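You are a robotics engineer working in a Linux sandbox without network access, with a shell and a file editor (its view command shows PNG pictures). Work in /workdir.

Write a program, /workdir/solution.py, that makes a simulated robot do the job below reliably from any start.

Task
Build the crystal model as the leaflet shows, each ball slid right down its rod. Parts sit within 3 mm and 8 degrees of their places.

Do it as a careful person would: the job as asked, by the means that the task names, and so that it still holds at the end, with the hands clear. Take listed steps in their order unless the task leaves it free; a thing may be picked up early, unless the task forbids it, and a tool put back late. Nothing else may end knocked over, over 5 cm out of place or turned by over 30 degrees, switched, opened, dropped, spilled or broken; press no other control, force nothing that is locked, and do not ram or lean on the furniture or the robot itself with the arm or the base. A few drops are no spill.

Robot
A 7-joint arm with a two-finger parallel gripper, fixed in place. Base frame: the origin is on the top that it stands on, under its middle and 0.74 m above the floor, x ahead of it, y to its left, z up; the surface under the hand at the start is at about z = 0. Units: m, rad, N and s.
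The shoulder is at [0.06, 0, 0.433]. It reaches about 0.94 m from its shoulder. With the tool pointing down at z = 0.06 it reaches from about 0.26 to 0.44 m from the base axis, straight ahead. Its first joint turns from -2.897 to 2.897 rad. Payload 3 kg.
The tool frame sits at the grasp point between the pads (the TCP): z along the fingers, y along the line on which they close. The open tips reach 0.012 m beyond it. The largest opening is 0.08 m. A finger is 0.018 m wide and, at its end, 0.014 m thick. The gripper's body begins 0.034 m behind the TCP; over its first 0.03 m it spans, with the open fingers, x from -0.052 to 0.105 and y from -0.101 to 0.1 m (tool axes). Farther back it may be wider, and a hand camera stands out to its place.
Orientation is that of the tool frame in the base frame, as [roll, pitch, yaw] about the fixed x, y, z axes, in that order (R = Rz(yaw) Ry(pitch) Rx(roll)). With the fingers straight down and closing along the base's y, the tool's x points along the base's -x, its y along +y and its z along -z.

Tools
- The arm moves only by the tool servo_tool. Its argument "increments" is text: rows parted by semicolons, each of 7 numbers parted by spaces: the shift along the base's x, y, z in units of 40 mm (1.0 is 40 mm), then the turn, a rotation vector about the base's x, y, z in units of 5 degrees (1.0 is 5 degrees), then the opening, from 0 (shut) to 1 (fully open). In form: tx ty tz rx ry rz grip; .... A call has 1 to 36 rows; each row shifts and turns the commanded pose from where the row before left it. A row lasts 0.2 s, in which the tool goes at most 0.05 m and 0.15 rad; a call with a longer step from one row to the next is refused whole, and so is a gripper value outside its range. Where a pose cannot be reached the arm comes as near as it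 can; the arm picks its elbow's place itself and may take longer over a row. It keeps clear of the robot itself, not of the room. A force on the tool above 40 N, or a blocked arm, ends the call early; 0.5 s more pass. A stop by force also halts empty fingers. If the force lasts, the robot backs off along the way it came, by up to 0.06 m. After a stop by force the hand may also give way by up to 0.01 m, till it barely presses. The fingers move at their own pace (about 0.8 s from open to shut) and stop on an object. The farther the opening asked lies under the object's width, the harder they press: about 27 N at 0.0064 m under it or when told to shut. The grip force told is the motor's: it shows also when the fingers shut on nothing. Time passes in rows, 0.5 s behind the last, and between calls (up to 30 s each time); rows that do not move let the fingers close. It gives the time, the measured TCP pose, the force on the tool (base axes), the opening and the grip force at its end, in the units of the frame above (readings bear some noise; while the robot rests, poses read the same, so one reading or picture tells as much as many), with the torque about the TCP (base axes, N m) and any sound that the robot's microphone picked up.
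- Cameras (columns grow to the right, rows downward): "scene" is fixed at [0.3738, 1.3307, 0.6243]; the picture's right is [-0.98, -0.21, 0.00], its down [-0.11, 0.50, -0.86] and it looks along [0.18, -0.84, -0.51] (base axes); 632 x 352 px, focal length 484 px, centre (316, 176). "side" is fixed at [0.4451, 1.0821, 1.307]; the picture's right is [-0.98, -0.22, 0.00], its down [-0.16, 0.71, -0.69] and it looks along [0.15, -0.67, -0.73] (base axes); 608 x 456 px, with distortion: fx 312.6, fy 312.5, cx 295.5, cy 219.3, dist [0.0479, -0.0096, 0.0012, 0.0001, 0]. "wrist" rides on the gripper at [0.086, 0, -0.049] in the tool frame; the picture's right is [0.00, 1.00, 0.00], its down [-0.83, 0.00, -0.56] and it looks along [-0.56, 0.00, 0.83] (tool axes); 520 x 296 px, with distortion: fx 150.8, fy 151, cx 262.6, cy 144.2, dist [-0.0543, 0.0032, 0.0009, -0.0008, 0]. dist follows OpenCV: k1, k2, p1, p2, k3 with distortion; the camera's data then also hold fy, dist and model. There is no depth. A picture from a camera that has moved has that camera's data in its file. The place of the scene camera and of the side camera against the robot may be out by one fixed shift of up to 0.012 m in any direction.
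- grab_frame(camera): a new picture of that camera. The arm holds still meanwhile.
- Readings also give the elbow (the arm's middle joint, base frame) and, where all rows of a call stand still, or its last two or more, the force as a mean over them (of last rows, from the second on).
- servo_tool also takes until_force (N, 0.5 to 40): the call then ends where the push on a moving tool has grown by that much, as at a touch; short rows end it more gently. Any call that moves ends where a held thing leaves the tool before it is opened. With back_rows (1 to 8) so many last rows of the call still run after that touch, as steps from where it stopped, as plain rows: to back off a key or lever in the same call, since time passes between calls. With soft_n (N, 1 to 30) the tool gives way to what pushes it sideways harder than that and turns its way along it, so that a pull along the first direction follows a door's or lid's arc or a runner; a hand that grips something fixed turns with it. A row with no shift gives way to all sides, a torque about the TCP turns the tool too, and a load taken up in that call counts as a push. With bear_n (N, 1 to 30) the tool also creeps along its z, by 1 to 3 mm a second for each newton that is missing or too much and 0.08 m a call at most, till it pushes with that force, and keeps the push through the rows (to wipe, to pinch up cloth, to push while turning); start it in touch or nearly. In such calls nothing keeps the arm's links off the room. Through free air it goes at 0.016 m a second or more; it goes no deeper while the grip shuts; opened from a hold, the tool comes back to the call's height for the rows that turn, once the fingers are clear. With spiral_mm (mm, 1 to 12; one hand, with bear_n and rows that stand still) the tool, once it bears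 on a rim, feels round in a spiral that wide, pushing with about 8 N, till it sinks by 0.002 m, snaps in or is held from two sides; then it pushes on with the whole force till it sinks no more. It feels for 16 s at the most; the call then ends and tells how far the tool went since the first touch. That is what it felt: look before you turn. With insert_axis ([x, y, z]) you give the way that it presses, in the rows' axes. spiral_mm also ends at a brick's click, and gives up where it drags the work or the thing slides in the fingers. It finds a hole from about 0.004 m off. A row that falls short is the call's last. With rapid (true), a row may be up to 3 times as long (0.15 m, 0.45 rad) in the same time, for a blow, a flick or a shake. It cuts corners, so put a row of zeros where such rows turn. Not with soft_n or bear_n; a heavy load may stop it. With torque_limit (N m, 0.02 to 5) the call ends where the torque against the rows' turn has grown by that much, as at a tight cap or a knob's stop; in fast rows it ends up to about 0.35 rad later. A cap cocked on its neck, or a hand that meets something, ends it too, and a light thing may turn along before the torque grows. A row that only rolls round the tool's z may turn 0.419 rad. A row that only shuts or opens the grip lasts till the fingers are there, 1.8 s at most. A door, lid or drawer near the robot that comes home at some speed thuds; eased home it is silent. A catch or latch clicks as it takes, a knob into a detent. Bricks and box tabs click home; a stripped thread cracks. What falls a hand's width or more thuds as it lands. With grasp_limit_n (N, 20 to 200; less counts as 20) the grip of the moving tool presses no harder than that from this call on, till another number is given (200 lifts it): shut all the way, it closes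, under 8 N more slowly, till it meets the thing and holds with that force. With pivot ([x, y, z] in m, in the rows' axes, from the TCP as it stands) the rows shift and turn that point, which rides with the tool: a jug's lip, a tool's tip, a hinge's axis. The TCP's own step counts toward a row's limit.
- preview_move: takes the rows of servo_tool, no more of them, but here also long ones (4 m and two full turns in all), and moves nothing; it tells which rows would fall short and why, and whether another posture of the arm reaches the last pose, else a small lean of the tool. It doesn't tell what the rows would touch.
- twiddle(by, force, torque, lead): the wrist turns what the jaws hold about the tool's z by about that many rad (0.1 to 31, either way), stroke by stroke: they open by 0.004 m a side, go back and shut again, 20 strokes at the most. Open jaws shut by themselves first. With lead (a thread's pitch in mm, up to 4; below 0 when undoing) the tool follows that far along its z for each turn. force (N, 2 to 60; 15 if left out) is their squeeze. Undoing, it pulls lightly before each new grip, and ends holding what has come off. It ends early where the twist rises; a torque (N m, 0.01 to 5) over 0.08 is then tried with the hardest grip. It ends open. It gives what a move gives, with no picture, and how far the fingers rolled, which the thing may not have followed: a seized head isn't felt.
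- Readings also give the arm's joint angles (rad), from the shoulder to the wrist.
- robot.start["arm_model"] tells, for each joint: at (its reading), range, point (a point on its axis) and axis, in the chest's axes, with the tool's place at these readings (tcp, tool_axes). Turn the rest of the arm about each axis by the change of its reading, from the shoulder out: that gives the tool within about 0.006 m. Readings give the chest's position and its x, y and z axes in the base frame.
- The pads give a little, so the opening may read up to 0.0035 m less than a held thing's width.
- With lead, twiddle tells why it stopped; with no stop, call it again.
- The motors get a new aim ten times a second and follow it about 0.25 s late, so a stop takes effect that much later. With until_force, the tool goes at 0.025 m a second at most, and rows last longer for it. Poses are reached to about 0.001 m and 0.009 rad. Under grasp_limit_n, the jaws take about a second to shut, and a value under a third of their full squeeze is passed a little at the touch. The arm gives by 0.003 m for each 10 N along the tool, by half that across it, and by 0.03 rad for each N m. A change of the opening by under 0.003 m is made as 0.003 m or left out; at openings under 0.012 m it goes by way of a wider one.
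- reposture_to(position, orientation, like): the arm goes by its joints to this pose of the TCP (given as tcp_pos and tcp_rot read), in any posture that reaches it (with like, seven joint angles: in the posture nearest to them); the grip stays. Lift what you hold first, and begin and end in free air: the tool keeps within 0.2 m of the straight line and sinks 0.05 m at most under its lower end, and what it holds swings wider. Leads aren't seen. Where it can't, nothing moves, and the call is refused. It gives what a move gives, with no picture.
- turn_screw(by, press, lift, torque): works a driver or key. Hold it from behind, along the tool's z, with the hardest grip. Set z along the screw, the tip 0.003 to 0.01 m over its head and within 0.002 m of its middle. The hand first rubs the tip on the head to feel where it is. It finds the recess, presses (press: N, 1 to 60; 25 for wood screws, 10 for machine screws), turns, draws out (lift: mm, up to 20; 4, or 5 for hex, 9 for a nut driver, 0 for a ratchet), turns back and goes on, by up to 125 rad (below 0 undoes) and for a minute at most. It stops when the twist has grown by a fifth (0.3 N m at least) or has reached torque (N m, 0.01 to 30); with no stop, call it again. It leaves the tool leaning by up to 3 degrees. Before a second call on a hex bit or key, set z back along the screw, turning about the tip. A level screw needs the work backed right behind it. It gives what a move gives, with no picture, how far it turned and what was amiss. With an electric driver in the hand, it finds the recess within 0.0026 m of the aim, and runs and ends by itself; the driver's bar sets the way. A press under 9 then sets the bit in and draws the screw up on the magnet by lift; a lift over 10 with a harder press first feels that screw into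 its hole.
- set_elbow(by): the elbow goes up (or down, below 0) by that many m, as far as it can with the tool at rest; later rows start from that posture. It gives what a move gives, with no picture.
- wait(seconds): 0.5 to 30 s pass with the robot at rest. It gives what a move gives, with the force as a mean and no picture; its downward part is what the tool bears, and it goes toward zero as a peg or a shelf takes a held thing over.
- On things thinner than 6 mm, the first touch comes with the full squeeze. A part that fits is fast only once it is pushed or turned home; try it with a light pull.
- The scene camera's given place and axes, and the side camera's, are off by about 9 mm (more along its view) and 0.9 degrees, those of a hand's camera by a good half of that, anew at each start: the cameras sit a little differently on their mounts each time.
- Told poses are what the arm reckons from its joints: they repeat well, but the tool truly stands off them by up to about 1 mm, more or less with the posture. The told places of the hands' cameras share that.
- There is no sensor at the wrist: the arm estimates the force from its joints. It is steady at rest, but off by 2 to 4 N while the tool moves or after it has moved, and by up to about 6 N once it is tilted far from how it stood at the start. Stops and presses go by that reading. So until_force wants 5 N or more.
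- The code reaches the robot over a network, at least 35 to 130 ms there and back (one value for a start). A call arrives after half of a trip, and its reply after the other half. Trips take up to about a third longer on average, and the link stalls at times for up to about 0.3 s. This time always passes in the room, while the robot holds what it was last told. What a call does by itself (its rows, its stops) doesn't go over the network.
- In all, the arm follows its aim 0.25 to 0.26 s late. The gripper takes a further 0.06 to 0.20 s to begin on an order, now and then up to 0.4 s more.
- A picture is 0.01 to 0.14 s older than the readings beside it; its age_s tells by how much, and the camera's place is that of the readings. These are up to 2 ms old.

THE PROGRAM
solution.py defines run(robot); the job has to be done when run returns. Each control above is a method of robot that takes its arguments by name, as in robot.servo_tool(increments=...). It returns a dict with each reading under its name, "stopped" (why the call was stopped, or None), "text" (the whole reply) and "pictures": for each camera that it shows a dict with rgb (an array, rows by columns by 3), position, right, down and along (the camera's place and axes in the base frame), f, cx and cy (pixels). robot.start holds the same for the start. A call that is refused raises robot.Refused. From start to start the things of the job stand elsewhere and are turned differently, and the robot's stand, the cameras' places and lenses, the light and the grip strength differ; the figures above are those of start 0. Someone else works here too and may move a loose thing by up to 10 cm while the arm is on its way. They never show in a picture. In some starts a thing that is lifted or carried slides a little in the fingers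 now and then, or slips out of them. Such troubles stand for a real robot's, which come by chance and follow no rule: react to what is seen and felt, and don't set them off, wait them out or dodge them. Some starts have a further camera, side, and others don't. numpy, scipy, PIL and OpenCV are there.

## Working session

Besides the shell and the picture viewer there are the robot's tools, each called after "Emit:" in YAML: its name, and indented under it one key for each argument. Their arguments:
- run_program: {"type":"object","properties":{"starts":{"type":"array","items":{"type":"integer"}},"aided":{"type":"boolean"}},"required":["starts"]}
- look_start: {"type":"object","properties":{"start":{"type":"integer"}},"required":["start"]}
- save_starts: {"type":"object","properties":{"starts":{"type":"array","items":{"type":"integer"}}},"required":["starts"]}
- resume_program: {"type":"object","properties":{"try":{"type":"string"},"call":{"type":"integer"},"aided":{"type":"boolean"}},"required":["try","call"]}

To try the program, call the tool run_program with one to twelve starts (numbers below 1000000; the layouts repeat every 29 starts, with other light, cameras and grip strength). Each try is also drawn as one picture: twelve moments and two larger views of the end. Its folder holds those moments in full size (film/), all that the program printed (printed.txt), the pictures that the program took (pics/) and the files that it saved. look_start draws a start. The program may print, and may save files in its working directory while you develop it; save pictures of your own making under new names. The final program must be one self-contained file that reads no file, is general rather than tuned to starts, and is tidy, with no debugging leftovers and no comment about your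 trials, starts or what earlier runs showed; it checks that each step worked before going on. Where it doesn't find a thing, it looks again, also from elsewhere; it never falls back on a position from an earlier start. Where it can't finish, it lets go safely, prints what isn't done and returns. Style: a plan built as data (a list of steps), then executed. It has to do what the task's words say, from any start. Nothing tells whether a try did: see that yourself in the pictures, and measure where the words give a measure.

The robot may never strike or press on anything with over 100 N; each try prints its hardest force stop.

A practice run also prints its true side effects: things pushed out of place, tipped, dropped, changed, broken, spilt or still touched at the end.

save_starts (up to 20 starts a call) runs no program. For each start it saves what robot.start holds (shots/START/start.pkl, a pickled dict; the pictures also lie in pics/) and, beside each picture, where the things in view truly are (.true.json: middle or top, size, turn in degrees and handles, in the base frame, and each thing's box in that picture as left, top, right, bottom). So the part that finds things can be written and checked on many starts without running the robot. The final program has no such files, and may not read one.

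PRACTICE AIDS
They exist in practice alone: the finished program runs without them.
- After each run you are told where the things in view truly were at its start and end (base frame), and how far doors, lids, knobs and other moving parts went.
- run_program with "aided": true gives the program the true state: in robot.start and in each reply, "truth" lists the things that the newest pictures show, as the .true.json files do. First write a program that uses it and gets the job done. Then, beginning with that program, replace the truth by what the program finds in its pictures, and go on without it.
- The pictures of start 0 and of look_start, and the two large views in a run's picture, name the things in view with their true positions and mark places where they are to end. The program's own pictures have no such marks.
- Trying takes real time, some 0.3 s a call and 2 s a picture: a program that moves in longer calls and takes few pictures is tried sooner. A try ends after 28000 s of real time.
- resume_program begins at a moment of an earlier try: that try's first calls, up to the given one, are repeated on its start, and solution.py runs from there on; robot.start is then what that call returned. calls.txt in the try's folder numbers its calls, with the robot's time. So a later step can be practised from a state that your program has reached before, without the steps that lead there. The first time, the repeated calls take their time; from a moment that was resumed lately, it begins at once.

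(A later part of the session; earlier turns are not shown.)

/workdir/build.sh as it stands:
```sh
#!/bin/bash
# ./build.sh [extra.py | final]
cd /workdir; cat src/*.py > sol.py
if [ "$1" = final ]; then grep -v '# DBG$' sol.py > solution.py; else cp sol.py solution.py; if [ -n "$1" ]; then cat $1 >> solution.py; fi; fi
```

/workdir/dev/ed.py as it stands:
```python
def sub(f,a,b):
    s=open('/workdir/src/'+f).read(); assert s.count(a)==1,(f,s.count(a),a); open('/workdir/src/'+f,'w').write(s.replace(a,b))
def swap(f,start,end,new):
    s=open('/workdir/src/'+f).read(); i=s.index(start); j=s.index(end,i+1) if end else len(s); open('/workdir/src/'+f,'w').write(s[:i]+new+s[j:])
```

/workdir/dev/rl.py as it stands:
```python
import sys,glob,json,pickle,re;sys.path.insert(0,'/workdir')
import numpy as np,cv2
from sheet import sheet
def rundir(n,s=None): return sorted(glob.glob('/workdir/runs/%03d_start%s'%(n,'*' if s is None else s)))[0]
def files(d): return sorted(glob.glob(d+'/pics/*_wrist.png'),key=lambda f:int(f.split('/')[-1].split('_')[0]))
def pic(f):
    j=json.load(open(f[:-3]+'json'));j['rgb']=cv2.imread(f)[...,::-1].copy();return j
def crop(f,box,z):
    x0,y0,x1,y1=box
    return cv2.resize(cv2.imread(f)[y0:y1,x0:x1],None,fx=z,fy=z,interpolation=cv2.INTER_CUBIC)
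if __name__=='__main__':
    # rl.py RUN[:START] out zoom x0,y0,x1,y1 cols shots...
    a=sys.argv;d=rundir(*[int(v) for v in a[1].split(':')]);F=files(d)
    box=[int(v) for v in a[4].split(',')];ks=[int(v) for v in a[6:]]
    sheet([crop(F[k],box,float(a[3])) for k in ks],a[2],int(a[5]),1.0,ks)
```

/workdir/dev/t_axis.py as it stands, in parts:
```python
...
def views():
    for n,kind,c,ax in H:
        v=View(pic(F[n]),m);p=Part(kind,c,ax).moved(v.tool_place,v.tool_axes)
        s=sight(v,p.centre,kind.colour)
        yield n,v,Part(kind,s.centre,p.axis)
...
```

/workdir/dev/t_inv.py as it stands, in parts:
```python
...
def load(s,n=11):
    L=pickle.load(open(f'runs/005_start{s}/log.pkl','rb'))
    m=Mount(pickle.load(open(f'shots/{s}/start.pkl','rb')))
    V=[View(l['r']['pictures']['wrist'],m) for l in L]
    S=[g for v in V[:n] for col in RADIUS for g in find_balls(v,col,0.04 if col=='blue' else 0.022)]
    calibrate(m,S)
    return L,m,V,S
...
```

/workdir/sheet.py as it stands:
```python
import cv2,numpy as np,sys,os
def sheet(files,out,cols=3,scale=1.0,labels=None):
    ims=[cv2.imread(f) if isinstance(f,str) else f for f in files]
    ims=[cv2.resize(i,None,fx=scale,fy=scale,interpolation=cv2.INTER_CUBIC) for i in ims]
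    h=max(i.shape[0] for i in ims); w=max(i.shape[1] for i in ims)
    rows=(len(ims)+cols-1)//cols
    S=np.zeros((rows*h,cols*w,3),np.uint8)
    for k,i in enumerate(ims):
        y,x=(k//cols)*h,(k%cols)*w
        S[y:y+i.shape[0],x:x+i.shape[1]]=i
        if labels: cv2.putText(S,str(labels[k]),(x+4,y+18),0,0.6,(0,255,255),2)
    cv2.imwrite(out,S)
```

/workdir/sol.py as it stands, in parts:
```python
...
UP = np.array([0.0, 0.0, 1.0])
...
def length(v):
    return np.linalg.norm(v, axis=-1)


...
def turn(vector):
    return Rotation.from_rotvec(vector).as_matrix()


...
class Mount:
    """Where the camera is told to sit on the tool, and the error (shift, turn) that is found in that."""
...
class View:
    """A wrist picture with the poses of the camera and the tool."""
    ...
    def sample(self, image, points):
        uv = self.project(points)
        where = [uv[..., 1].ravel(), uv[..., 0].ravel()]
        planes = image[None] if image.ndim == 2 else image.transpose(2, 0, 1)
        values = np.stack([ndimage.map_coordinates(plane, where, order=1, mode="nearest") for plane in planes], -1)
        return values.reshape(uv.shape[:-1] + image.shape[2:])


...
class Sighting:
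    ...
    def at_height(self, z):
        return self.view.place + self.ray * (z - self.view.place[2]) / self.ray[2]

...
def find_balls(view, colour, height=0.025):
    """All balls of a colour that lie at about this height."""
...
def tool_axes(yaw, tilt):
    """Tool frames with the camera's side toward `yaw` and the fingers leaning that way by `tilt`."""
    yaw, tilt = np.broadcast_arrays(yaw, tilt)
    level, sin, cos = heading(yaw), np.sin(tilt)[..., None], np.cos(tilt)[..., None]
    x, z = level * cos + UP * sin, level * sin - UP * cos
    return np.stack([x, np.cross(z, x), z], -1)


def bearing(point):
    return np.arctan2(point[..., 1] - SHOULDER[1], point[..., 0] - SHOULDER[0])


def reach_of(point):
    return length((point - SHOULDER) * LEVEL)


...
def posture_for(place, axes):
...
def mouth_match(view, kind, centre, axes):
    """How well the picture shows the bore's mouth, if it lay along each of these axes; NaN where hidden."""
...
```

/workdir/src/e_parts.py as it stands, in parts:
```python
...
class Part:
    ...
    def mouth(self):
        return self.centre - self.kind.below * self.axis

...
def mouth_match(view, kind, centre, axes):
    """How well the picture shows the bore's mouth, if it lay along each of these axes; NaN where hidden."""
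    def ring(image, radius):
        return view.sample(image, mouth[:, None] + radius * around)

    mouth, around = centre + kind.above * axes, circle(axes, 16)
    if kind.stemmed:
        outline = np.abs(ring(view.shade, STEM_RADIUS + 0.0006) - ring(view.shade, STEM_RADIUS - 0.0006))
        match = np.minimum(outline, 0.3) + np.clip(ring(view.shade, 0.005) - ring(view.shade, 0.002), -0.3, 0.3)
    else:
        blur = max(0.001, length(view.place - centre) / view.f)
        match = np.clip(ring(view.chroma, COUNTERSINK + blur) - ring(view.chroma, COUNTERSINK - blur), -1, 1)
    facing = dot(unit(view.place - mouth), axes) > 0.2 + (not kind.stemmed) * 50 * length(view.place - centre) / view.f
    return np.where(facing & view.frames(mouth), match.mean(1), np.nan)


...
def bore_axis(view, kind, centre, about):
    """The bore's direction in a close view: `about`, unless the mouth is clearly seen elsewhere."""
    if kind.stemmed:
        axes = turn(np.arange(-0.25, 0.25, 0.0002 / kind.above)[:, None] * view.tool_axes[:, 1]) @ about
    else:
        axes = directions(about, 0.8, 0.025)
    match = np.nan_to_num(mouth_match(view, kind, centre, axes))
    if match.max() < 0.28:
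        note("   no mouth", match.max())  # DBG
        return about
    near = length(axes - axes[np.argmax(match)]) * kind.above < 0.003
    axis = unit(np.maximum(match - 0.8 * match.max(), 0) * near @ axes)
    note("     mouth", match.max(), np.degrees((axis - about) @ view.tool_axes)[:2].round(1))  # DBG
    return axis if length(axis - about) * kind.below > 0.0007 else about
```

```bash
cd /workdir && cat > /tmp/v.py <<'EOF'
import sys;sys.path.insert(0,'dev')
from t_axis import *
for n,v,p in views():
    if n in (18,19,20,90,131,137,159):
        a=np.arange(-0.004,0.004,0.0004)/p.kind.above;axes=turn(a[:,None]*v.tool_axes[:,1])@p.axis
        print(n,np.round(mouth_match(v,p.kind,p.centre,axes)*100).astype(int), np.degrees(np.arccos(p.axis[2])).round(1))
EOF
python /tmp/v.py
```

```text
18 [19 21 24 26 34 41 51 54 57 57 55 44 33 29 26 18 10  5 -1 -5] 0.4
19 [19 20 23 26 34 43 53 56 56 57 55 40 34 30 27 18 10  6  2  2] 0.4
20 [19 20 23 24 31 39 54 56 57 57 57 47 36 31 29 21 12  9  4  0] 0.5
90 [16 20 27 36 40 47 52 54 53 58 57 42 38 35 34 31 24 15  6  0] 0.2
131 [21 23 32 41 48 50 53 57 60 59 55 49 49 51 48 43 35 28 23 23] 0.1
137 [23 24 29 36 44 52 53 55 59 60 56 44 42 38 34 28 18  8  1 -3] 0.1
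159 [25 26 36 47 50 52 53 55 56 58 46 41 34 33 33 29 29 22 20 19] 0.4
```

```bash
cd /workdir && python - <<'EOF'
import sys;sys.path.insert(0,'dev')
from ed import *
sub('e_parts.py','''    def ring(image, radius):
        return view.sample(image, mouth[:, None] + radius * around)
''','''    def ring(image, radius, sunk=0.0):
        return view.sample(image, (mouth - sunk * axes)[:, None] + radius * around)
''')
sub('e_parts.py','''        match = np.minimum(outline, 0.3) + np.clip(ring(view.shade, 0.005) - ring(view.shade, 0.002), -0.3, 0.3)
''','''        hollow = ring(view.shade, 0.005) - ring(view.shade, 0.002, sunk=0.0007)
        match = np.minimum(outline, 0.3) + 0.6 * np.clip(hollow, -0.3, 0.3)
''')
sub('e_parts.py','length(axis - about) * kind.below > 0.0007 else','length(axis - about) > max(0.025, 0.0007 / kind.below) else')
EOF
./build.sh; python /tmp/v.py; cat >> /tmp/v.py <<'EOF'
        sol.note=print;bore_axis(v,p.kind,p.centre,p.axis)
EOF
python /tmp/v.py | grep mouth
```

```text
18 [15 18 21 23 25 27 34 41 45 45 44 42 42 36 32 26 19 16 15 11] 0.4
19 [17 17 20 23 24 28 37 44 44 45 45 42 43 36 33 26 21 18 15 11] 0.4
20 [13 18 19 22 24 26 35 43 45 45 46 42 43 39 36 28 22 19 17 14] 0.5
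90 [11 15 18 21 27 34 37 40 41 46 47 43 41 35 35 34 27 21 18 17] 0.2
131 [14 16 20 24 30 34 40 45 48 47 47 44 44 43 39 36 33 31 28 25] 0.1
137 [13 17 19 20 27 35 40 43 47 48 47 43 44 40 36 32 24 18 17 16] 0.1
159 [20 20 22 28 35 40 41 43 44 46 43 44 39 33 31 28 28 27 26 22] 0.4
     mouth 0.45183456 [ 0.3 -0. ]
     mouth 0.45520842 [0.4 0. ]
     mouth 0.45753703 [0.2 0. ]
     mouth 0.46905518 [0.1 0. ]
     mouth 0.48000002 [ 0.1 -0. ]
     mouth 0.48000002 [0.1 0. ]
     mouth 0.45806307 [0.3 0. ]
```

```bash
cd /workdir && python dev/smoke.py 8 15
```

```text
smoke ok
```

Emit:
run_program:
  starts: [0,13,24,23,1,3,4,5]
  aided: true

```text
start 0: the program ran to its end; ended at 665 s after 486 calls; force stops 0; side effects: none; picture: runs/010_start0/film.png
truly, at the start (base frame, m): crystal model base middle [0.557, 0.416, 0.088], turned 162.0 degrees; long-stemmed green ball middle [0.795, 0.175, 0.063], turned 129.0 degrees; plain green ball middle [0.846, 0.216, 0.025], turned 129.0 degrees; long-stemmed green ball middle [0.758, 0.22, 0.063], turned 129.0 degrees; plain green ball middle [0.81, 0.262, 0.025], turned 129.0 degrees; long-stemmed green ball middle [0.722, 0.266, 0.063], turned 129.0 degrees; plain green ball middle [0.774, 0.307, 0.025], turned 129.0 degrees; long-stemmed green ball middle [0.686, 0.311, 0.063], turned 129.0 degrees; plain green ball middle [0.738, 0.352, 0.025], turned 129.0 degrees; red ball middle [0.457, 0.547, 0.021], turned 135.0 degrees; red ball middle [0.375, 0.629, 0.021], turned 135.0 degrees; red ball middle [0.259, 0.7, 0.013], turned 29.0 degrees; red ball middle [0.504, 0.593, 0.021], turned 135.0 degrees; red ball middle [0.463, 0.634, 0.021], turned 135.0 degrees; red ball middle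 [0.422, 0.675, 0.021], turned 135.0 degrees; two-stemmed blue ball middle [0.416, 0.588, 0.05], turned 135.0 degrees
truly, at the end (base frame, m): crystal model base middle [0.557, 0.416, 0.088], turned 162.0 degrees; long-stemmed green ball middle [0.627, 0.451, 0.076], turned -11.0 degrees; plain green ball middle [0.846, 0.216, 0.025], turned 129.0 degrees; long-stemmed green ball middle [0.487, 0.381, 0.076], turned -151.0 degrees; plain green ball middle [0.81, 0.262, 0.025], turned 129.0 degrees; long-stemmed green ball middle [0.592, 0.347, 0.076], turned -28.0 degrees; plain green ball middle [0.774, 0.307, 0.025], turned 129.0 degrees; long-stemmed green ball middle [0.522, 0.486, 0.076], turned 105.0 degrees; plain green ball middle [0.738, 0.352, 0.025], turned 129.0 degrees; red ball middle [0.574, 0.469, 0.093], turned 75.0 degrees; red ball middle [0.54, 0.365, 0.093], turned -98.0 degrees; red ball middle [0.61, 0.399, 0.093], turned -78.0 degrees; red ball middle [0.506, 0.434, 0.093], turned 112.0 degrees; red ball middle [0.557, 0.417, 0.038], turned 125.0 degrees; red ball middle [0.557, 0.417, 0.147], turned 141.0 degrees; two-stemmed blue ball middle [0.557, 0.417, 0.093], turned 8.0 degrees
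Looking again: the fingers met something beside the plain green ball.
Looking again: the fingers met something beside the plain green ball.
Looking again: the fingers met something beside the plain green ball.
Looking again: the fingers met something beside the plain green ball.
Looking again: the fingers met something beside the plain green ball.
Looking again: the fingers met something beside the plain green ball.
Stopped: the plain green ball couldn't be put on the top of a corner rod. Not done: plain green ball on the top of a corner rod; plain green ball on the top of a corner rod; plain green ball on the top of a corner rod; plain green ball on the top of a corner rod

start 13: the program ran to its end; ended at 590 s after 369 calls; force stops 0; side effects: none; picture: runs/010_start13/film.png
truly, at the start (base frame, m): crystal model base middle [0.47, 0.484, 0.088], turned -49.0 degrees; long-stemmed green ball middle [0.74, 0.264, 0.063], turned 135.0 degrees; plain green ball middle [0.829, 0.252, 0.017], turned -169.0 degrees; long-stemmed green ball middle [0.699, 0.305, 0.063], turned 135.0 degrees; plain green ball middle [0.746, 0.351, 0.025], turned 135.0 degrees; long-stemmed green ball middle [0.658, 0.346, 0.063], turned 135.0 degrees; plain green ball middle [0.705, 0.392, 0.025], turned 135.0 degrees; long-stemmed green ball middle [0.617, 0.387, 0.063], turned 135.0 degrees; plain green ball middle [0.664, 0.433, 0.025], turned 135.0 degrees; red ball middle [0.388, 0.59, 0.021], turned 173.0 degrees; red ball middle [0.323, 0.708, 0.021], turned -178.0 degrees; red ball middle [0.183, 0.761, 0.013], turned -159.0 degrees; red ball middle [0.46, 0.72, 0.013], turned 42.0 degrees; red ball middle [0.392, 0.705, 0.021], turned 135.0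 degrees; red ball middle [0.309, 0.769, 0.021], turned 75.0 degrees; two-stemmed blue ball middle [0.358, 0.668, 0.05], turned -131.0 degrees
truly, at the end (base frame, m): crystal model base middle [0.47, 0.484, 0.088], turned -49.0 degrees; long-stemmed green ball middle [0.74, 0.264, 0.063], turned 135.0 degrees; plain green ball middle [0.829, 0.252, 0.017], turned -169.0 degrees; long-stemmed green ball middle [0.699, 0.305, 0.063], turned 135.0 degrees; plain green ball middle [0.746, 0.351, 0.025], turned 135.0 degrees; long-stemmed green ball middle [0.658, 0.346, 0.063], turned 135.0 degrees; plain green ball middle [0.705, 0.392, 0.025], turned 135.0 degrees; long-stemmed green ball middle [0.617, 0.387, 0.063], turned 135.0 degrees; plain green ball middle [0.664, 0.433, 0.025], turned 135.0 degrees; red ball middle [0.388, 0.59, 0.021], turned 173.0 degrees; red ball middle [0.323, 0.708, 0.021], turned -178.0 degrees; red ball middle [0.183, 0.761, 0.013], turned -159.0 degrees; red ball middle [0.46, 0.72, 0.013], turned 42.0 degrees; red ball middle [0.392, 0.705, 0.021], turned 135.0 degrees; red ball middle [0.469, 0.484, 0.038], turned 1.0 degrees; two-stemmed blue ball middle [0.406, 0.639, 0.02], turned -103.0 degrees
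Looking again: the two-stemmed blue ball has slipped.
Looking again: the two-stemmed blue ball wasn't caught.
Looking again: the fingers met something beside the two-stemmed blue ball.
Looking again: the fingers met something beside the two-stemmed blue ball.
Looking again: the fingers met something beside the two-stemmed blue ball.
Looking again: the two-stemmed blue ball wasn't caught.
Stopped: the two-stemmed blue ball couldn't be put on the centre rod. Not done: two-stemmed blue ball on the centre rod; red ball on the top of the centre rod; red ball on a short rod; red ball on a short rod; red ball on a short rod; red ball on a short rod; long-stemmed green ball on the foot of a corner rod; long-stemmed green ball on the foot of a corner rod; long-stemmed green ball on the foot of a corner rod; long-stemmed green ball on the foot of a corner rod; plain green ball on the top of a corner rod; plain green ball on the top of a corner rod; plain green ball on the top of a corner rod; plain green ball on the top of a corner rod

start 24: the program ran to its end; ended at 239 s after 165 calls; force stops 0; side effects: none; picture: runs/010_start24/film.png
truly, at the start (base frame, m): crystal model base middle [0.705, 0.091, 0.088], turned -86.0 degrees; long-stemmed green ball middle [0.699, -0.264, 0.063], turned 90.0 degrees; plain green ball middle [0.765, -0.264, 0.025], turned 90.0 degrees; long-stemmed green ball middle [0.699, -0.206, 0.063], turned 90.0 degrees; plain green ball middle [0.765, -0.206, 0.025], turned 90.0 degrees; long-stemmed green ball middle [0.7, -0.148, 0.063], turned 90.0 degrees; plain green ball middle [0.766, -0.148, 0.025], turned 90.0 degrees; long-stemmed green ball middle [0.7, -0.09, 0.063], turned 90.0 degrees; plain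 green ball middle [0.768, -0.07, 0.025], turned -148.0 degrees; red ball middle [0.713, 0.26, 0.021], turned 92.0 degrees; red ball middle [0.71, 0.376, 0.021], turned 92.0 degrees; red ball middle [0.652, 0.519, 0.014], turned -102.0 degrees; red ball middle [0.779, 0.261, 0.021], turned 92.0 degrees; red ball middle [0.778, 0.319, 0.021], turned 92.0 degrees; red ball middle [0.752, 0.434, 0.021], turned -173.0 degrees; two-stemmed blue ball middle [0.712, 0.318, 0.05], turned 92.0 degrees
truly, at the end (base frame, m): crystal model base middle [0.705, 0.091, 0.088], turned -86.0 degrees; long-stemmed green ball middle [0.699, -0.264, 0.063], turned 90.0 degrees; plain green ball middle [0.765, -0.264, 0.025], turned 90.0 degrees; long-stemmed green ball middle [0.699, -0.206, 0.063], turned 90.0 degrees; plain green ball middle [0.765, -0.206, 0.025], turned 90.0 degrees; long-stemmed green ball middle [0.7, -0.148, 0.063], turned 90.0 degrees; plain green ball middle [0.766, -0.148, 0.025], turned 90.0 degrees; long-stemmed green ball middle [0.7, -0.09, 0.063], turned 90.0 degrees; plain green ball middle [0.768, -0.07, 0.025], turned -148.0 degrees; red ball middle [0.712, 0.26, 0.021], turned 91.0 degrees; red ball middle [0.709, 0.375, 0.021], turned 91.0 degrees; red ball middle [0.652, 0.519, 0.014], turned -102.0 degrees; red ball middle [0.705, 0.091, 0.038], turned 38.0 degrees; red ball middle [0.777, 0.319, 0.021], turned 91.0 degrees; red ball middle [0.751, 0.433, 0.021], turned -174.0 degrees; two-stemmed blue ball middle [0.74, 0.079, 0.034], turned 110.0 degrees
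Looking again: the two-stemmed blue ball has slipped.
Looking again: the two-stemmed blue ball has slipped.
Looking again: the two-stemmed blue ball has slipped.
Stopped: the arm was stopped on its way. Not done: two-stemmed blue ball on the centre rod; red ball on the top of the centre rod; red ball on a short rod; red ball on a short rod; red ball on a short rod; red ball on a short rod; long-stemmed green ball on the foot of a corner rod; long-stemmed green ball on the foot of a corner rod; long-stemmed green ball on the foot of a corner rod; long-stemmed green ball on the foot of a corner rod; plain green ball on the top of a corner rod; plain green ball on the top of a corner rod; plain green ball on the top of a corner rod; plain green ball on the top of a corner rod

start 23: the program ran to its end; ended at 921 s after 696 calls; force stops 0; side effects: none; picture: runs/010_start23/film.png
truly, at the start (base frame, m): crystal model base middle [0.633, 0.168, 0.088], turned -167.0 degrees; long-stemmed green ball middle [0.722, -0.231, 0.055], turned -141.0 degrees; plain green ball middle [0.761, -0.186, 0.025], turned 89.0 degrees; long-stemmed green ball middle [0.696, -0.128, 0.063], turned 89.0 degrees; plain green ball middle [0.762, -0.128, 0.025], turned 89.0 degrees; long-stemmed green ball middle [0.697, -0.07, 0.063], turned 89.0 degrees; plain green ball middle [0.763, -0.07, 0.025], turned 89.0 degrees; long-stemmed green ball middle [0.697, -0.012, 0.063], turned 89.0 degrees; plain green ball middle [0.76, 0.012, 0.025], turned 38.0 degrees; red ball middle [0.71, 0.313, 0.021], turned 90.0 degrees; red ball middle [0.71, 0.429, 0.021], turned 90.0 degrees; red ball middle [0.643, 0.515, 0.014], turned -46.0 degrees; red ball middle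 [0.776, 0.313, 0.021], turned 90.0 degrees; red ball middle [0.776, 0.371, 0.021], turned 90.0 degrees; red ball middle [0.756, 0.454, 0.021], turned -170.0 degrees; two-stemmed blue ball middle [0.71, 0.371, 0.05], turned 90.0 degrees
truly, at the end (base frame, m): crystal model base middle [0.633, 0.168, 0.088], turned -167.0 degrees; long-stemmed green ball middle [0.699, 0.127, 0.076], turned -70.0 degrees; plain green ball middle [0.673, 0.234, 0.148], turned -83.0 degrees; long-stemmed green ball middle [0.566, 0.209, 0.076], turned 1.0 degrees; plain green ball middle [0.699, 0.128, 0.148], turned -176.0 degrees; long-stemmed green ball middle [0.592, 0.102, 0.076], turned 89.0 degrees; plain green ball middle [0.592, 0.102, 0.148], turned 104.0 degrees; long-stemmed green ball middle [0.673, 0.234, 0.076], turned 102.0 degrees; plain green ball middle [0.567, 0.209, 0.148], turned 99.0 degrees; red ball middle [0.58, 0.155, 0.093], turned 31.0 degrees; red ball middle [0.633, 0.168, 0.038], turned -100.0 degrees; red ball middle [0.645, 0.115, 0.093], turned -55.0 degrees; red ball middle [0.686, 0.181, 0.093], turned -96.0 degrees; red ball middle [0.632, 0.167, 0.147], turned 172.0 degrees; red ball middle [0.621, 0.221, 0.093], turned 110.0 degrees; two-stemmed blue ball middle [0.633, 0.168, 0.093], turned -173.0 degrees
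Looking again: the arm was stopped on its way.
Looking again: the fingers met something beside the red ball.
Looking again: the fingers met something beside the red ball.
Looking again: the part wouldn't go on its rod.
The model is built.

start 1: the program ran to its end; ended at 818 s after 673 calls; force stops 0; side effects: none; picture: runs/010_start1/film.png
truly, at the start (base frame, m): crystal model base middle [0.7, -0.01, 0.088], turned 91.0 degrees; long-stemmed green ball middle [0.693, -0.353, 0.063], turned 87.0 degrees; plain green ball middle [0.759, -0.357, 0.025], turned 87.0 degrees; long-stemmed green ball middle [0.696, -0.295, 0.063], turned 87.0 degrees; plain green ball middle [0.762, -0.299, 0.025], turned 87.0 degrees; long-stemmed green ball middle [0.699, -0.237, 0.063], turned 87.0 degrees; plain green ball middle [0.765, -0.241, 0.025], turned 87.0 degrees; long-stemmed green ball middle [0.702, -0.179, 0.063], turned 87.0 degrees; plain green ball middle [0.768, -0.183, 0.025], turned 87.0 degrees; red ball middle [0.725, 0.174, 0.021], turned -103.0 degrees; red ball middle [0.684, 0.263, 0.021], turned -9.0 degrees; red ball middle [0.591, 0.351, 0.013], turned 150.0 degrees; red ball middle [0.776, 0.163, 0.021], turned 90.0 degrees; red ball middle [0.776, 0.221, 0.021], turned 90.0 degrees; red ball middle [0.76, 0.289, 0.021], turned 138.0 degrees; two-stemmed blue ball middle [0.71, 0.221, 0.05], turned 90.0 degrees
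truly, at the end (base frame, m): crystal model base middle [0.7, -0.01, 0.088], turned 91.0 degrees; long-stemmed green ball middle [0.646, -0.066, 0.076], turned 104.0 degrees; plain green ball middle [0.646, -0.066, 0.148], turned -170.0 degrees; long-stemmed green ball middle [0.755, -0.064, 0.076], turned 0.0 degrees; plain green ball middle [0.756, -0.065, 0.148], turned -55.0 degrees; long-stemmed green ball middle [0.643, 0.044, 0.076], turned -166.0 degrees; plain green ball middle [0.753, 0.046, 0.148], turned -100.0 degrees; long-stemmed green ball middle [0.754, 0.046, 0.076], turned 56.0 degrees; plain green ball middle [0.643, 0.044, 0.148], turned -18.0 degrees; red ball middle [0.644, -0.011, 0.093], turned -152.0 degrees; red ball middle [0.701, -0.065, 0.093], turned 133.0 degrees; red ball middle [0.755, -0.009, 0.093], turned 62.0 degrees; red ball middle [0.699, 0.044, 0.093], turned 53.0 degrees; red ball middle [0.7, -0.011, 0.147], turned 65.0 degrees; red ball middle [0.7, -0.01, 0.038], turned -98.0 degrees; two-stemmed blue ball middle [0.699, -0.01, 0.093], turned 42.0 degrees
Looking again: the part wouldn't go on its rod.
Looking again: the part wouldn't go on its rod.
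Looking again: the part wouldn't go on its rod.
The model is built.

start 3: the program ran to its end; ended at 775 s after 621 calls; force stops 0; side effects: none; picture: runs/010_start3/film.png
truly, at the start (base frame, m): crystal model base middle [0.504, 0.504, 0.088], turned -163.0 degrees; long-stemmed green ball middle [0.754, 0.234, 0.063], turned -29.0 degrees; plain green ball middle [0.792, 0.292, 0.025], turned 131.0 degrees; long-stemmed green ball middle [0.704, 0.293, 0.063], turned 131.0 degrees; plain green ball middle [0.754, 0.336, 0.025], turned 131.0 degrees; long-stemmed green ball middle [0.666, 0.337, 0.063], turned 131.0 degrees; plain green ball middle [0.716, 0.38, 0.025], turned 131.0 degrees; long-stemmed green ball middle [0.628, 0.381, 0.063], turned 131.0 degrees; plain green ball middle [0.678, 0.424, 0.025], turned 131.0 degrees; red ball middle [0.387, 0.617, 0.021], turned 135.0 degrees; red ball middle [0.304, 0.699, 0.021], turned 135.0 degrees; red ball middle [0.218, 0.666, 0.013], turned -32.0 degrees; red ball middle [0.433, 0.664, 0.021], turned 135.0 degrees; red ball middle [0.392, 0.705, 0.021], turned 135.0 degrees; red ball middle [0.351, 0.746, 0.021], turned 135.0 degrees; two-stemmed blue ball middle [0.346, 0.658, 0.05], turned 135.0 degrees
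truly, at the end (base frame, m): crystal model base middle [0.504, 0.504, 0.088], turned -163.0 degrees; long-stemmed green ball middle [0.754, 0.234, 0.063], turned -29.0 degrees; plain green ball middle [0.792, 0.292, 0.025], turned 131.0 degrees; long-stemmed green ball middle [0.704, 0.293, 0.063], turned 131.0 degrees; plain green ball middle [0.754, 0.336, 0.025], turned 131.0 degrees; long-stemmed green ball middle [0.666, 0.337, 0.063], turned 131.0 degrees; plain green ball middle [0.716, 0.38, 0.025], turned 131.0 degrees; long-stemmed green ball middle [0.628, 0.381, 0.063], turned 131.0 degrees; plain green ball middle [0.678, 0.424, 0.025], turned 131.0 degrees; red ball middle [0.488, 0.556, 0.093], turned 114.0 degrees; red ball middle [0.52, 0.451, 0.093], turned -69.0 degrees; red ball middle [0.19, 0.628, 0.013], turned -50.0 degrees; red ball middle [0.504, 0.504, 0.038], turned 154.0 degrees; red ball middle [0.504, 0.504, 0.147], turned 74.0 degrees; red ball middle [0.557, 0.52, 0.093], turned -4.0 degrees; two-stemmed blue ball middle [0.504, 0.504, 0.093], turned 150.0 degrees
Looking again: the way up was blocked.
Looking again: the part wouldn't go on its rod.
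Looking again: the part wouldn't go on its rod.
Looking again: the part wouldn't go on its rod.
Looking again: the arm was stopped on its way.
Looking again: the fingers met something beside the red ball.
Stopped: the red ball couldn't be put on a short rod. Not done: red ball on a short rod; long-stemmed green ball on the foot of a corner rod; long-stemmed green ball on the foot of a corner rod; long-stemmed green ball on the foot of a corner rod; long-stemmed green ball on the foot of a corner rod; plain green ball on the top of a corner rod; plain green ball on the top of a corner rod; plain green ball on the top of a corner rod; plain green ball on the top of a corner rod

start 4: the program ran to its end; ended at 11 s after 10 calls; force stops 0; side effects: none; picture: runs/010_start4/film.png
truly, at the start (base frame, m): crystal model base middle [0.704, 0.074, 0.088], turned 93.0 degrees; long-stemmed green ball middle [0.71, -0.299, 0.063], turned 87.0 degrees; plain green ball middle [0.771, -0.329, 0.025], turned 73.0 degrees; long-stemmed green ball middle [0.713, -0.241, 0.063], turned 87.0 degrees; plain green ball middle [0.779, -0.244, 0.025], turned 87.0 degrees; long-stemmed green ball middle [0.715, -0.183, 0.063], turned 87.0 degrees; plain green ball middle [0.781, -0.186, 0.025], turned 87.0 degrees; long-stemmed green ball middle [0.735, -0.113, 0.063], turned 85.0 degrees; plain green ball middle [0.784, -0.128, 0.025], turned 87.0 degrees; red ball middle [0.71, 0.213, 0.021], turned 90.0 degrees; red ball middle [0.723, 0.315, 0.021], turned 81.0 degrees; red ball middle [0.695, 0.45, 0.013], turned -141.0 degrees; red ball middle [0.776, 0.213, 0.021], turned 90.0 degrees; red ball middle [0.776, 0.271, 0.021], turned 90.0 degrees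; red ball middle [0.776, 0.329, 0.021], turned 90.0 degrees; two-stemmed blue ball middle [0.71, 0.271, 0.05], turned 90.0 degrees
truly, at the end (base frame, m): crystal model base middle [0.704, 0.074, 0.088], turned 93.0 degrees; long-stemmed green ball middle [0.71, -0.299, 0.063], turned 87.0 degrees; plain green ball middle [0.771, -0.329, 0.025], turned 73.0 degrees; long-stemmed green ball middle [0.713, -0.241, 0.063], turned 87.0 degrees; plain green ball middle [0.779, -0.244, 0.025], turned 87.0 degrees; long-stemmed green ball middle [0.715, -0.183, 0.063], turned 87.0 degrees; plain green ball middle [0.781, -0.186, 0.025], turned 87.0 degrees; long-stemmed green ball middle [0.735, -0.113, 0.063], turned 85.0 degrees; plain green ball middle [0.784, -0.128, 0.025], turned 87.0 degrees; red ball middle [0.71, 0.213, 0.021], turned 90.0 degrees; red ball middle [0.723, 0.315, 0.021], turned 81.0 degrees; red ball middle [0.695, 0.45, 0.013], turned -141.0 degrees; red ball middle [0.776, 0.213, 0.021], turned 90.0 degrees; red ball middle [0.776, 0.271, 0.021], turned 90.0 degrees; red ball middle [0.776, 0.329, 0.021], turned 90.0 degrees; two-stemmed blue ball middle [0.71, 0.271, 0.05], turned 90.0 degrees
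Stopped: the arm was stopped on its way. Not done: red ball on the foot of the centre rod; two-stemmed blue ball on the centre rod; red ball on the top of the centre rod; red ball on a short rod; red ball on a short rod; red ball on a short rod; red ball on a short rod; long-stemmed green ball on the foot of a corner rod; long-stemmed green ball on the foot of a corner rod; long-stemmed green ball on the foot of a corner rod; long-stemmed green ball on the foot of a corner rod; plain green ball on the top of a corner rod; plain green ball on the top of a corner rod; plain green ball on the top of a corner rod; plain green ball on the top of a corner rod

start 5: the program ran to its end; ended at 306 s after 223 calls; force stops 0; side effects: none; picture: runs/010_start5/film.png
truly, at the start (base frame, m): crystal model base middle [0.692, 0.023, 0.088], turned 86.0 degrees; long-stemmed green ball middle [0.688, -0.293, 0.063], turned 85.0 degrees; plain green ball middle [0.754, -0.299, 0.025], turned 85.0 degrees; long-stemmed green ball middle [0.693, -0.236, 0.063], turned 85.0 degrees; plain green ball middle [0.759, -0.241, 0.025], turned 85.0 degrees; long-stemmed green ball middle [0.698, -0.178, 0.063], turned 85.0 degrees; plain green ball middle [0.764, -0.183, 0.025], turned 85.0 degrees; long-stemmed green ball middle [0.703, -0.12, 0.063], turned 85.0 degrees; plain green ball middle [0.769, -0.126, 0.025], turned 85.0 degrees; red ball middle [0.696, 0.223, 0.021], turned 76.0 degrees; red ball middle [0.703, 0.342, 0.021], turned 69.0 degrees; red ball middle [0.627, 0.414, 0.013], turned -178.0 degrees; red ball middle [0.846, 0.18, 0.013], turned 112.0 degrees; red ball middle [0.757, 0.265, 0.021], turned -139.0 degrees; red ball middle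 [0.769, 0.369, 0.021], turned -123.0 degrees; two-stemmed blue ball middle [0.71, 0.279, 0.05], turned 76.0 degrees
truly, at the end (base frame, m): crystal model base middle [0.692, 0.023, 0.088], turned 86.0 degrees; long-stemmed green ball middle [0.688, -0.293, 0.063], turned 85.0 degrees; plain green ball middle [0.754, -0.299, 0.025], turned 85.0 degrees; long-stemmed green ball middle [0.693, -0.236, 0.063], turned 85.0 degrees; plain green ball middle [0.759, -0.241, 0.025], turned 85.0 degrees; long-stemmed green ball middle [0.698, -0.178, 0.063], turned 85.0 degrees; plain green ball middle [0.764, -0.183, 0.025], turned 85.0 degrees; long-stemmed green ball middle [0.703, -0.12, 0.063], turned 85.0 degrees; plain green ball middle [0.769, -0.126, 0.025], turned 85.0 degrees; red ball middle [0.696, 0.223, 0.021], turned 76.0 degrees; red ball middle [0.703, 0.342, 0.021], turned 69.0 degrees; red ball middle [0.627, 0.414, 0.013], turned -178.0 degrees; red ball middle [0.846, 0.18, 0.013], turned 112.0 degrees; red ball middle [0.757, 0.265, 0.021], turned -139.0 degrees; red ball middle [0.693, 0.024, 0.038], turned -55.0 degrees; two-stemmed blue ball middle [0.71, 0.279, 0.05], turned 76.0 degrees
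Looking again: no two-stemmed blue ball is in sight.
Looking again: no two-stemmed blue ball is in sight.
Looking again: no two-stemmed blue ball is in sight.
Looking again: no two-stemmed blue ball is in sight.
Looking again: no two-stemmed blue ball is in sight.
Looking again: no two-stemmed blue ball is in sight.
Stopped: the two-stemmed blue ball couldn't be put on the centre rod. Not done: two-stemmed blue ball on the centre rod; red ball on the top of the centre rod; red ball on a short rod; red ball on a short rod; red ball on a short rod; red ball on a short rod; long-stemmed green ball on the foot of a corner rod; long-stemmed green ball on the foot of a corner rod; long-stemmed green ball on the foot of a corner rod; long-stemmed green ball on the foot of a corner rod; plain green ball on the top of a corner rod; plain green ball on the top of a corner rod; plain green ball on the top of a corner rod; plain green ball on the top of a corner rod
```

```bash
cd /workdir
cat > dev/n.sh <<'EOF'
#!/bin/bash
# n.sh RUN START : notes, short
grep -v -e '^   id' -e '^   support' -e '^   st ' /workdir/runs/$(printf %03d $1)_start$2/notes.txt | sed 's/stopped in row [0-9]*: the force on the tool changed.*/STOP/; s/  */ /g; s/\[ /[/g; s/ \]/]/g; s/\(\.[0-9]\)[0-9][0-9][0-9]\b/\1/g' 
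EOF
chmod +x dev/n.sh; for s in 0 13 24 23 1 3 4 5; do echo "== $s $(ls -l --time-style=full-iso runs/010_start$s/{solution.py,printed.txt} | awk '{printf "%s ", substr($7,1,8)}')"; grep -e TROUBLE -e SOUND runs/010_start$s/notes.txt | cut -c1-330 | awk '!s[substr($0,1,100)]++'; done; cat runs/010_start4/calls.txt | tail -3; cat runs/010_start4/notes.txt
```

```text
== 0 07:36:58 07:20:47 
TROUBLE the fingers met something beside the plain green ball stopped in row 5: the arm was blocked; the commanded pose is now the measured one 0.045 398.900 # 87
TROUBLE the fingers met something beside the plain green ball stopped in row 4: the arm was blocked (forearm on something outside); the commanded pose is now the measured one 0.045 446.200 # 97
TROUBLE the fingers met something beside the plain green ball stopped in row 5: the arm was blocked (forearm on something outside); the commanded pose is now the measured one 0.045 494.400 # 107
== 13 07:31:52 07:20:17 
TROUBLE the two-stemmed blue ball has slipped None 0.000 105.000 # 24
TROUBLE the two-stemmed blue ball wasn't caught None 0.027 200.400 # 38
TROUBLE the fingers met something beside the two-stemmed blue ball stopped in row 6: the force on the tool changed by as much as was asked; the commanded pose now lies on the row's line, as far along as the tool got 0.027 291.100 # 52
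TROUBLE the fingers met something beside the two-stemmed blue ball stopped in row 7: the force on the tool changed by as much as was asked; the commanded pose now lies on the row's line, as far along as the tool got 0.027 472.000 # 80
TROUBLE the two-stemmed blue ball wasn't caught None 0.027 558.600 # 94
== 24 07:27:23 07:20:16 
TROUBLE the two-stemmed blue ball has slipped None 0.012 133.000 # 30
TROUBLE the two-stemmed blue ball has slipped None 0.011 175.300 # 39
TROUBLE the two-stemmed blue ball has slipped None 0.011 220.900 # 48
== 23 07:42:47 07:20:16 
TROUBLE the arm was stopped on its way the held thing left the tool; the commanded pose is now the measured one 0.000 52.600 # 11
TROUBLE the fingers met something beside the red ball stopped in row 3: the force on the tool changed by as much as was asked; the commanded pose now lies on the row's line, as far along as the tool got 0.039 95.400 # 21
TROUBLE the part wouldn't go on its rod None 0.028 240.900 # 58
== 1 07:43:55 07:20:46 
TROUBLE the part wouldn't go on its rod None 0.029 232.600 # 62
TROUBLE the part wouldn't go on its rod None 0.029 317.800 # 87
TROUBLE the part wouldn't go on its rod None 0.034 752.000 # 189
== 3 07:41:08 07:20:48 
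TROUBLE the way up was blocked stopped in row 5: the held thing left the tool; the commanded pose is now the measured one 0.000 325.100 # 75
TROUBLE the part wouldn't go on its rod None 0.027 458.800 # 106
TROUBLE the part wouldn't go on its rod None 0.027 540.200 # 131
TROUBLE the part wouldn't go on its rod None 0.027 623.600 # 156
TROUBLE the arm was stopped on its way the held thing left the tool; the commanded pose is now the measured one 0.000 660.000 # 164
TROUBLE the fingers met something beside the red ball stopped in row 6: the force on the tool changed by as much as was asked; the commanded pose now lies on the row's line, as far along as the tool got 0.039 744.500 # 178
== 4 07:20:30 07:20:15 
== 5 07:27:31 07:20:42 
TROUBLE no two-stemmed blue ball is in sight None 0.040 97.200 # 25
TROUBLE no two-stemmed blue ball is in sight None 0.040 125.900 # 33
TROUBLE no two-stemmed blue ball is in sight None 0.040 162.000 # 41
TROUBLE no two-stemmed blue ball is in sight None 0.040 198.600 # 49
TROUBLE no two-stemmed blue ball is in sight None 0.040 233.800 # 57
TROUBLE no two-stemmed blue ball is in sight None 0.040 269.700 # 65
8 8.8 s wait
9 8.8 s grab_frame
10 11.0 s reposture_togrep: runs/010_start4/notes.txt: No such file or directory
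cat: runs/010_start4/notes.txt: No such file or directory
```

```bash
cd /workdir && ls runs/010_start4/film runs/010_start4/pics | tr '\n' ' '; python - <<'EOF'
import sys,glob;sys.path.insert(0,'dev')
from rl import *
f4=sorted(glob.glob('runs/010_start4/film/*'));f0=sorted(glob.glob('runs/010_start0/film/*'))
a=cv2.imread('runs/010_start4/film.png');b=cv2.imread('runs/010_start0/film.png')
print(a.shape,cv2.imread(f4[0]).shape)
sheet([a[-390:],b[-390:]],'/tmp/a.png',1)
EOF
dev/n.sh 10 0 | grep -A8 -m1 'pick plain'
```

```text
runs/010_start4/film: 00_0s.png 01_0s.png 02_5s.png 03_5s.png 04_5s.png 05_5s.png 06_11s.png 07_11s.png 08_11s.png 09_11s.png 10_11s.png 11_11s.png  runs/010_start4/pics: 000_scene.json 000_scene.png 000_side.json 000_side.png 000_wrist.json 000_wrist.png 003_wrist.json 003_wrist.png 007_wrist.json 007_wrist.png 010_wrist.json 010_wrist.png (1000, 1280, 3) (400, 640, 3)
pick plain green ball [0.7 0.3 0.0] r 0.779 room 1.717 tilt 15.000 t 385.400
 low [-0.6 -0.2 0.2] [-1.7 -0.1 -1.2] [1.0, 1.0] # 87
 mouth 0.682 [0.9 0.7]
 true err [0.7 -1.6 -0.5] tilt 0
TROUBLE the fingers met something beside the plain green ball stopped in row 5: the arm was blocked; the commanded pose is now the measured one 0.045 398.900 # 87
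 base [-0.9 -3.9 -0.6] 0.923
survey [-0.0 -0. 0.006 -0.0 -0.0 -0.0] ['p', 'p', 'p', 'p'] 2
pick plain green ball [0.7 0.3 0.0] r 0.779 room 1.713 tilt 15.000 t 430.500
 low [-0.6 -0.5 0.3] [-1.8 -0.4 -1.323] [1.0, 0.95] # 97
```

View /tmp/a.png

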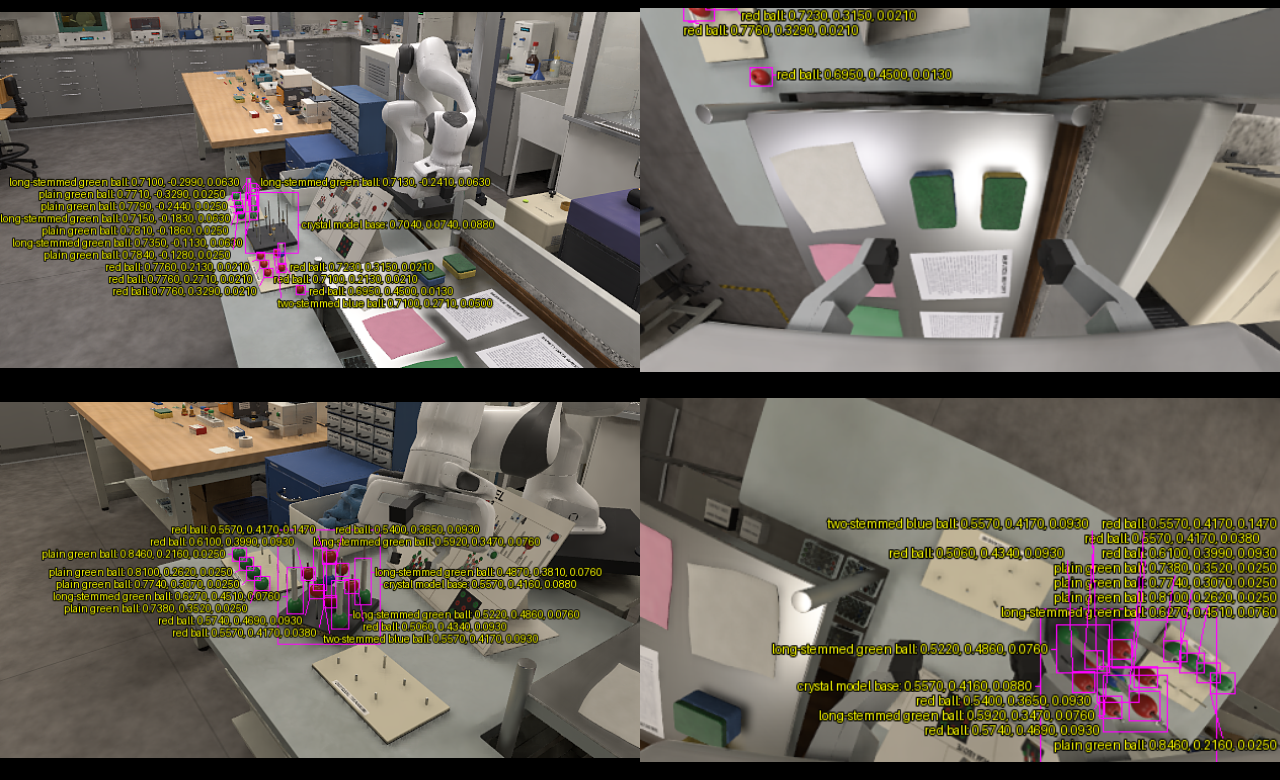

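```bash
cd /workdir && ls runs/010_start0/film | tr '\n' ' '; python - <<'EOF'
import sys,glob;sys.path.insert(0,'dev')
from rl import *
d=rundir(10,4);F=files(d)
for f in F: print(pic(f)['position'],pic(f)['along'])
d0=rundir(10,0);F0=files(d0);print(pic(F0[87])['position'],pic(F0[87])['along'])
f0=sorted(glob.glob('runs/010_start0/film/*'))
sheet([F[1],F[2],F[3],d+'/pics/000_side.png',d0+'/pics/000_side.png',F0[87]],'/tmp/a.png',3,0.85)
EOF
```

```text
00_0s.png 01_24s.png 02_66s.png 03_89s.png 04_128s.png 05_161s.png 06_226s.png 07_280s.png 08_392s.png 09_486s.png 10_632s.png 11_665s.png [0.2987, 0.4028, 0.4035] [0.5639, 0.0005, -0.8258]
[0.3195, 0.3219, 0.4678] [0.3572, 0.4384, -0.8247]
[0.3618, 0.3518, 0.4684] [0.3702, 0.4232, -0.8269]
[0.5338, 0.2819, 0.3926] [0.4108, 0.0182, -0.9115]
[0.845, 0.2931, 0.1333] [-0.3239, 0.0596, -0.9442]
```

View /tmp/a.png

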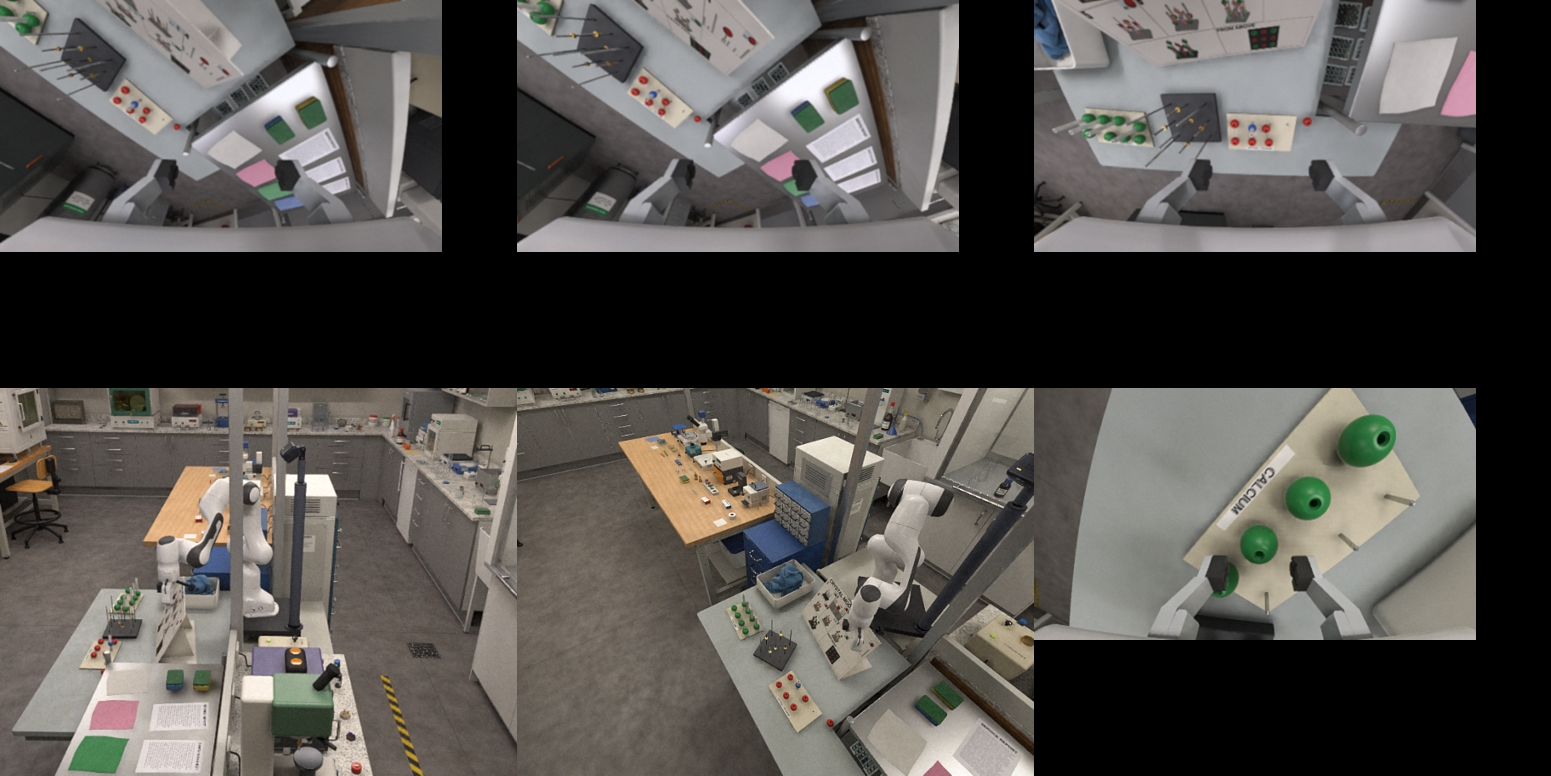

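```bash
cd /workdir && python - <<'EOF'
import sys,glob;sys.path.insert(0,'dev')
from rl import *
import sol;from sol import *
sol.note=lambda *a:None
np.set_printoptions(precision=3,suppress=True,linewidth=160)
sheet(['runs/010_start0/film/08_392s.png','runs/010_start0/film/09_486s.png'],'/tmp/a.png',2,1.15)
d0=rundir(10,0);m=Mount(pickle.load(open('shots/0/start.pkl','rb')));v=View(pic(files(d0)[87]),m)
P=posture_for(v.tool_place-0.022*UP,v.tool_axes);print(v.tool_place,P)
for s in (0,13,24,23,1,3,4,5):
    st=pickle.load(open(f'shots/{s}/start.pkl','rb'));m=Mount(st);v=View(pic(files(rundir(10,s))[1]),m)
    print(s,'start',round(np.degrees(bearing(np.array(st['tcp_pos'])))),*[c[0]+' '+' '.join('%d/%d/%d'%(np.degrees(bearing(g.at_height(.022))),100*reach_of(g.at_height(.022)),g.support*10) for g in find_balls(v,c)) for c in ('red','green')])
EOF
```

```text
[0.776 0.305 0.064] Posture(joints=array([ 0.414,  1.265,  0.   ,  1.122, -0.273,  0.549, -2.339]), elbow=array([0.359, 0.131, 0.449]), wrist=array([0.655, 0.261, 0.226]), ease=np.float64(2.029524349013428))
0 start 69 r 74/72/7 53/67/10 63/70/10 53/73/10 61/76/10 g 27/76/8 21/71/7 17/72/8 12/75/9 26/69/8 114/68/3 15/81/7 117/76/3 111/71/4 18/79/7 128/64/4
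13 start 84 r 60/67/10 69/75/10 80/76/8 72/80/10 61/81/10 g 25/70/8 29/69/7 35/74/10 21/72/5 112/81/4 118/86/4 34/67/7 26/76/6 31/75/5
24 start -29 r 29/75/8 31/81/7 19/76/9 23/78/8 21/70/9 g -17/67/7 -12/66/7 -7/65/7 -22/69/7 -11/72/5 -20/75/6
23 start 13 r 41/75/10 33/75/10 25/70/10 32/81/9 27/78/10 23/76/8 g -6/70/10 -20/69/8 0/69/9 -7/63/7 -12/64/7 -2/63/7 -11/71/6
1 start -44 r 18/76/5 14/75/8 15/69/7 g -13/74/10 -23/71/7 -14/67/7 -19/69/7 -28/73/7 -17/75/6
3 start 16 r 76/68/9 71/74/10 62/70/10 69/80/9 65/78/10 61/76/4 g 34/68/7 18/73/6 21/79/10 29/69/7 24/71/7 34/75/7
4 start 51 r 18/67/10 17/73/10 25/72/10 25/78/9 35/76/10 g -9/72/7 -8/67/7 81/80/4 78/81/4 77/74/3 69/85/3
5 start -20 r 28/71/8 19/66/10 35/68/8 20/73/10 12/78/10 27/78/7 g -23/75/10 -25/69/7 -10/64/7 -20/67/6 -15/65/6 -19/73/7
```

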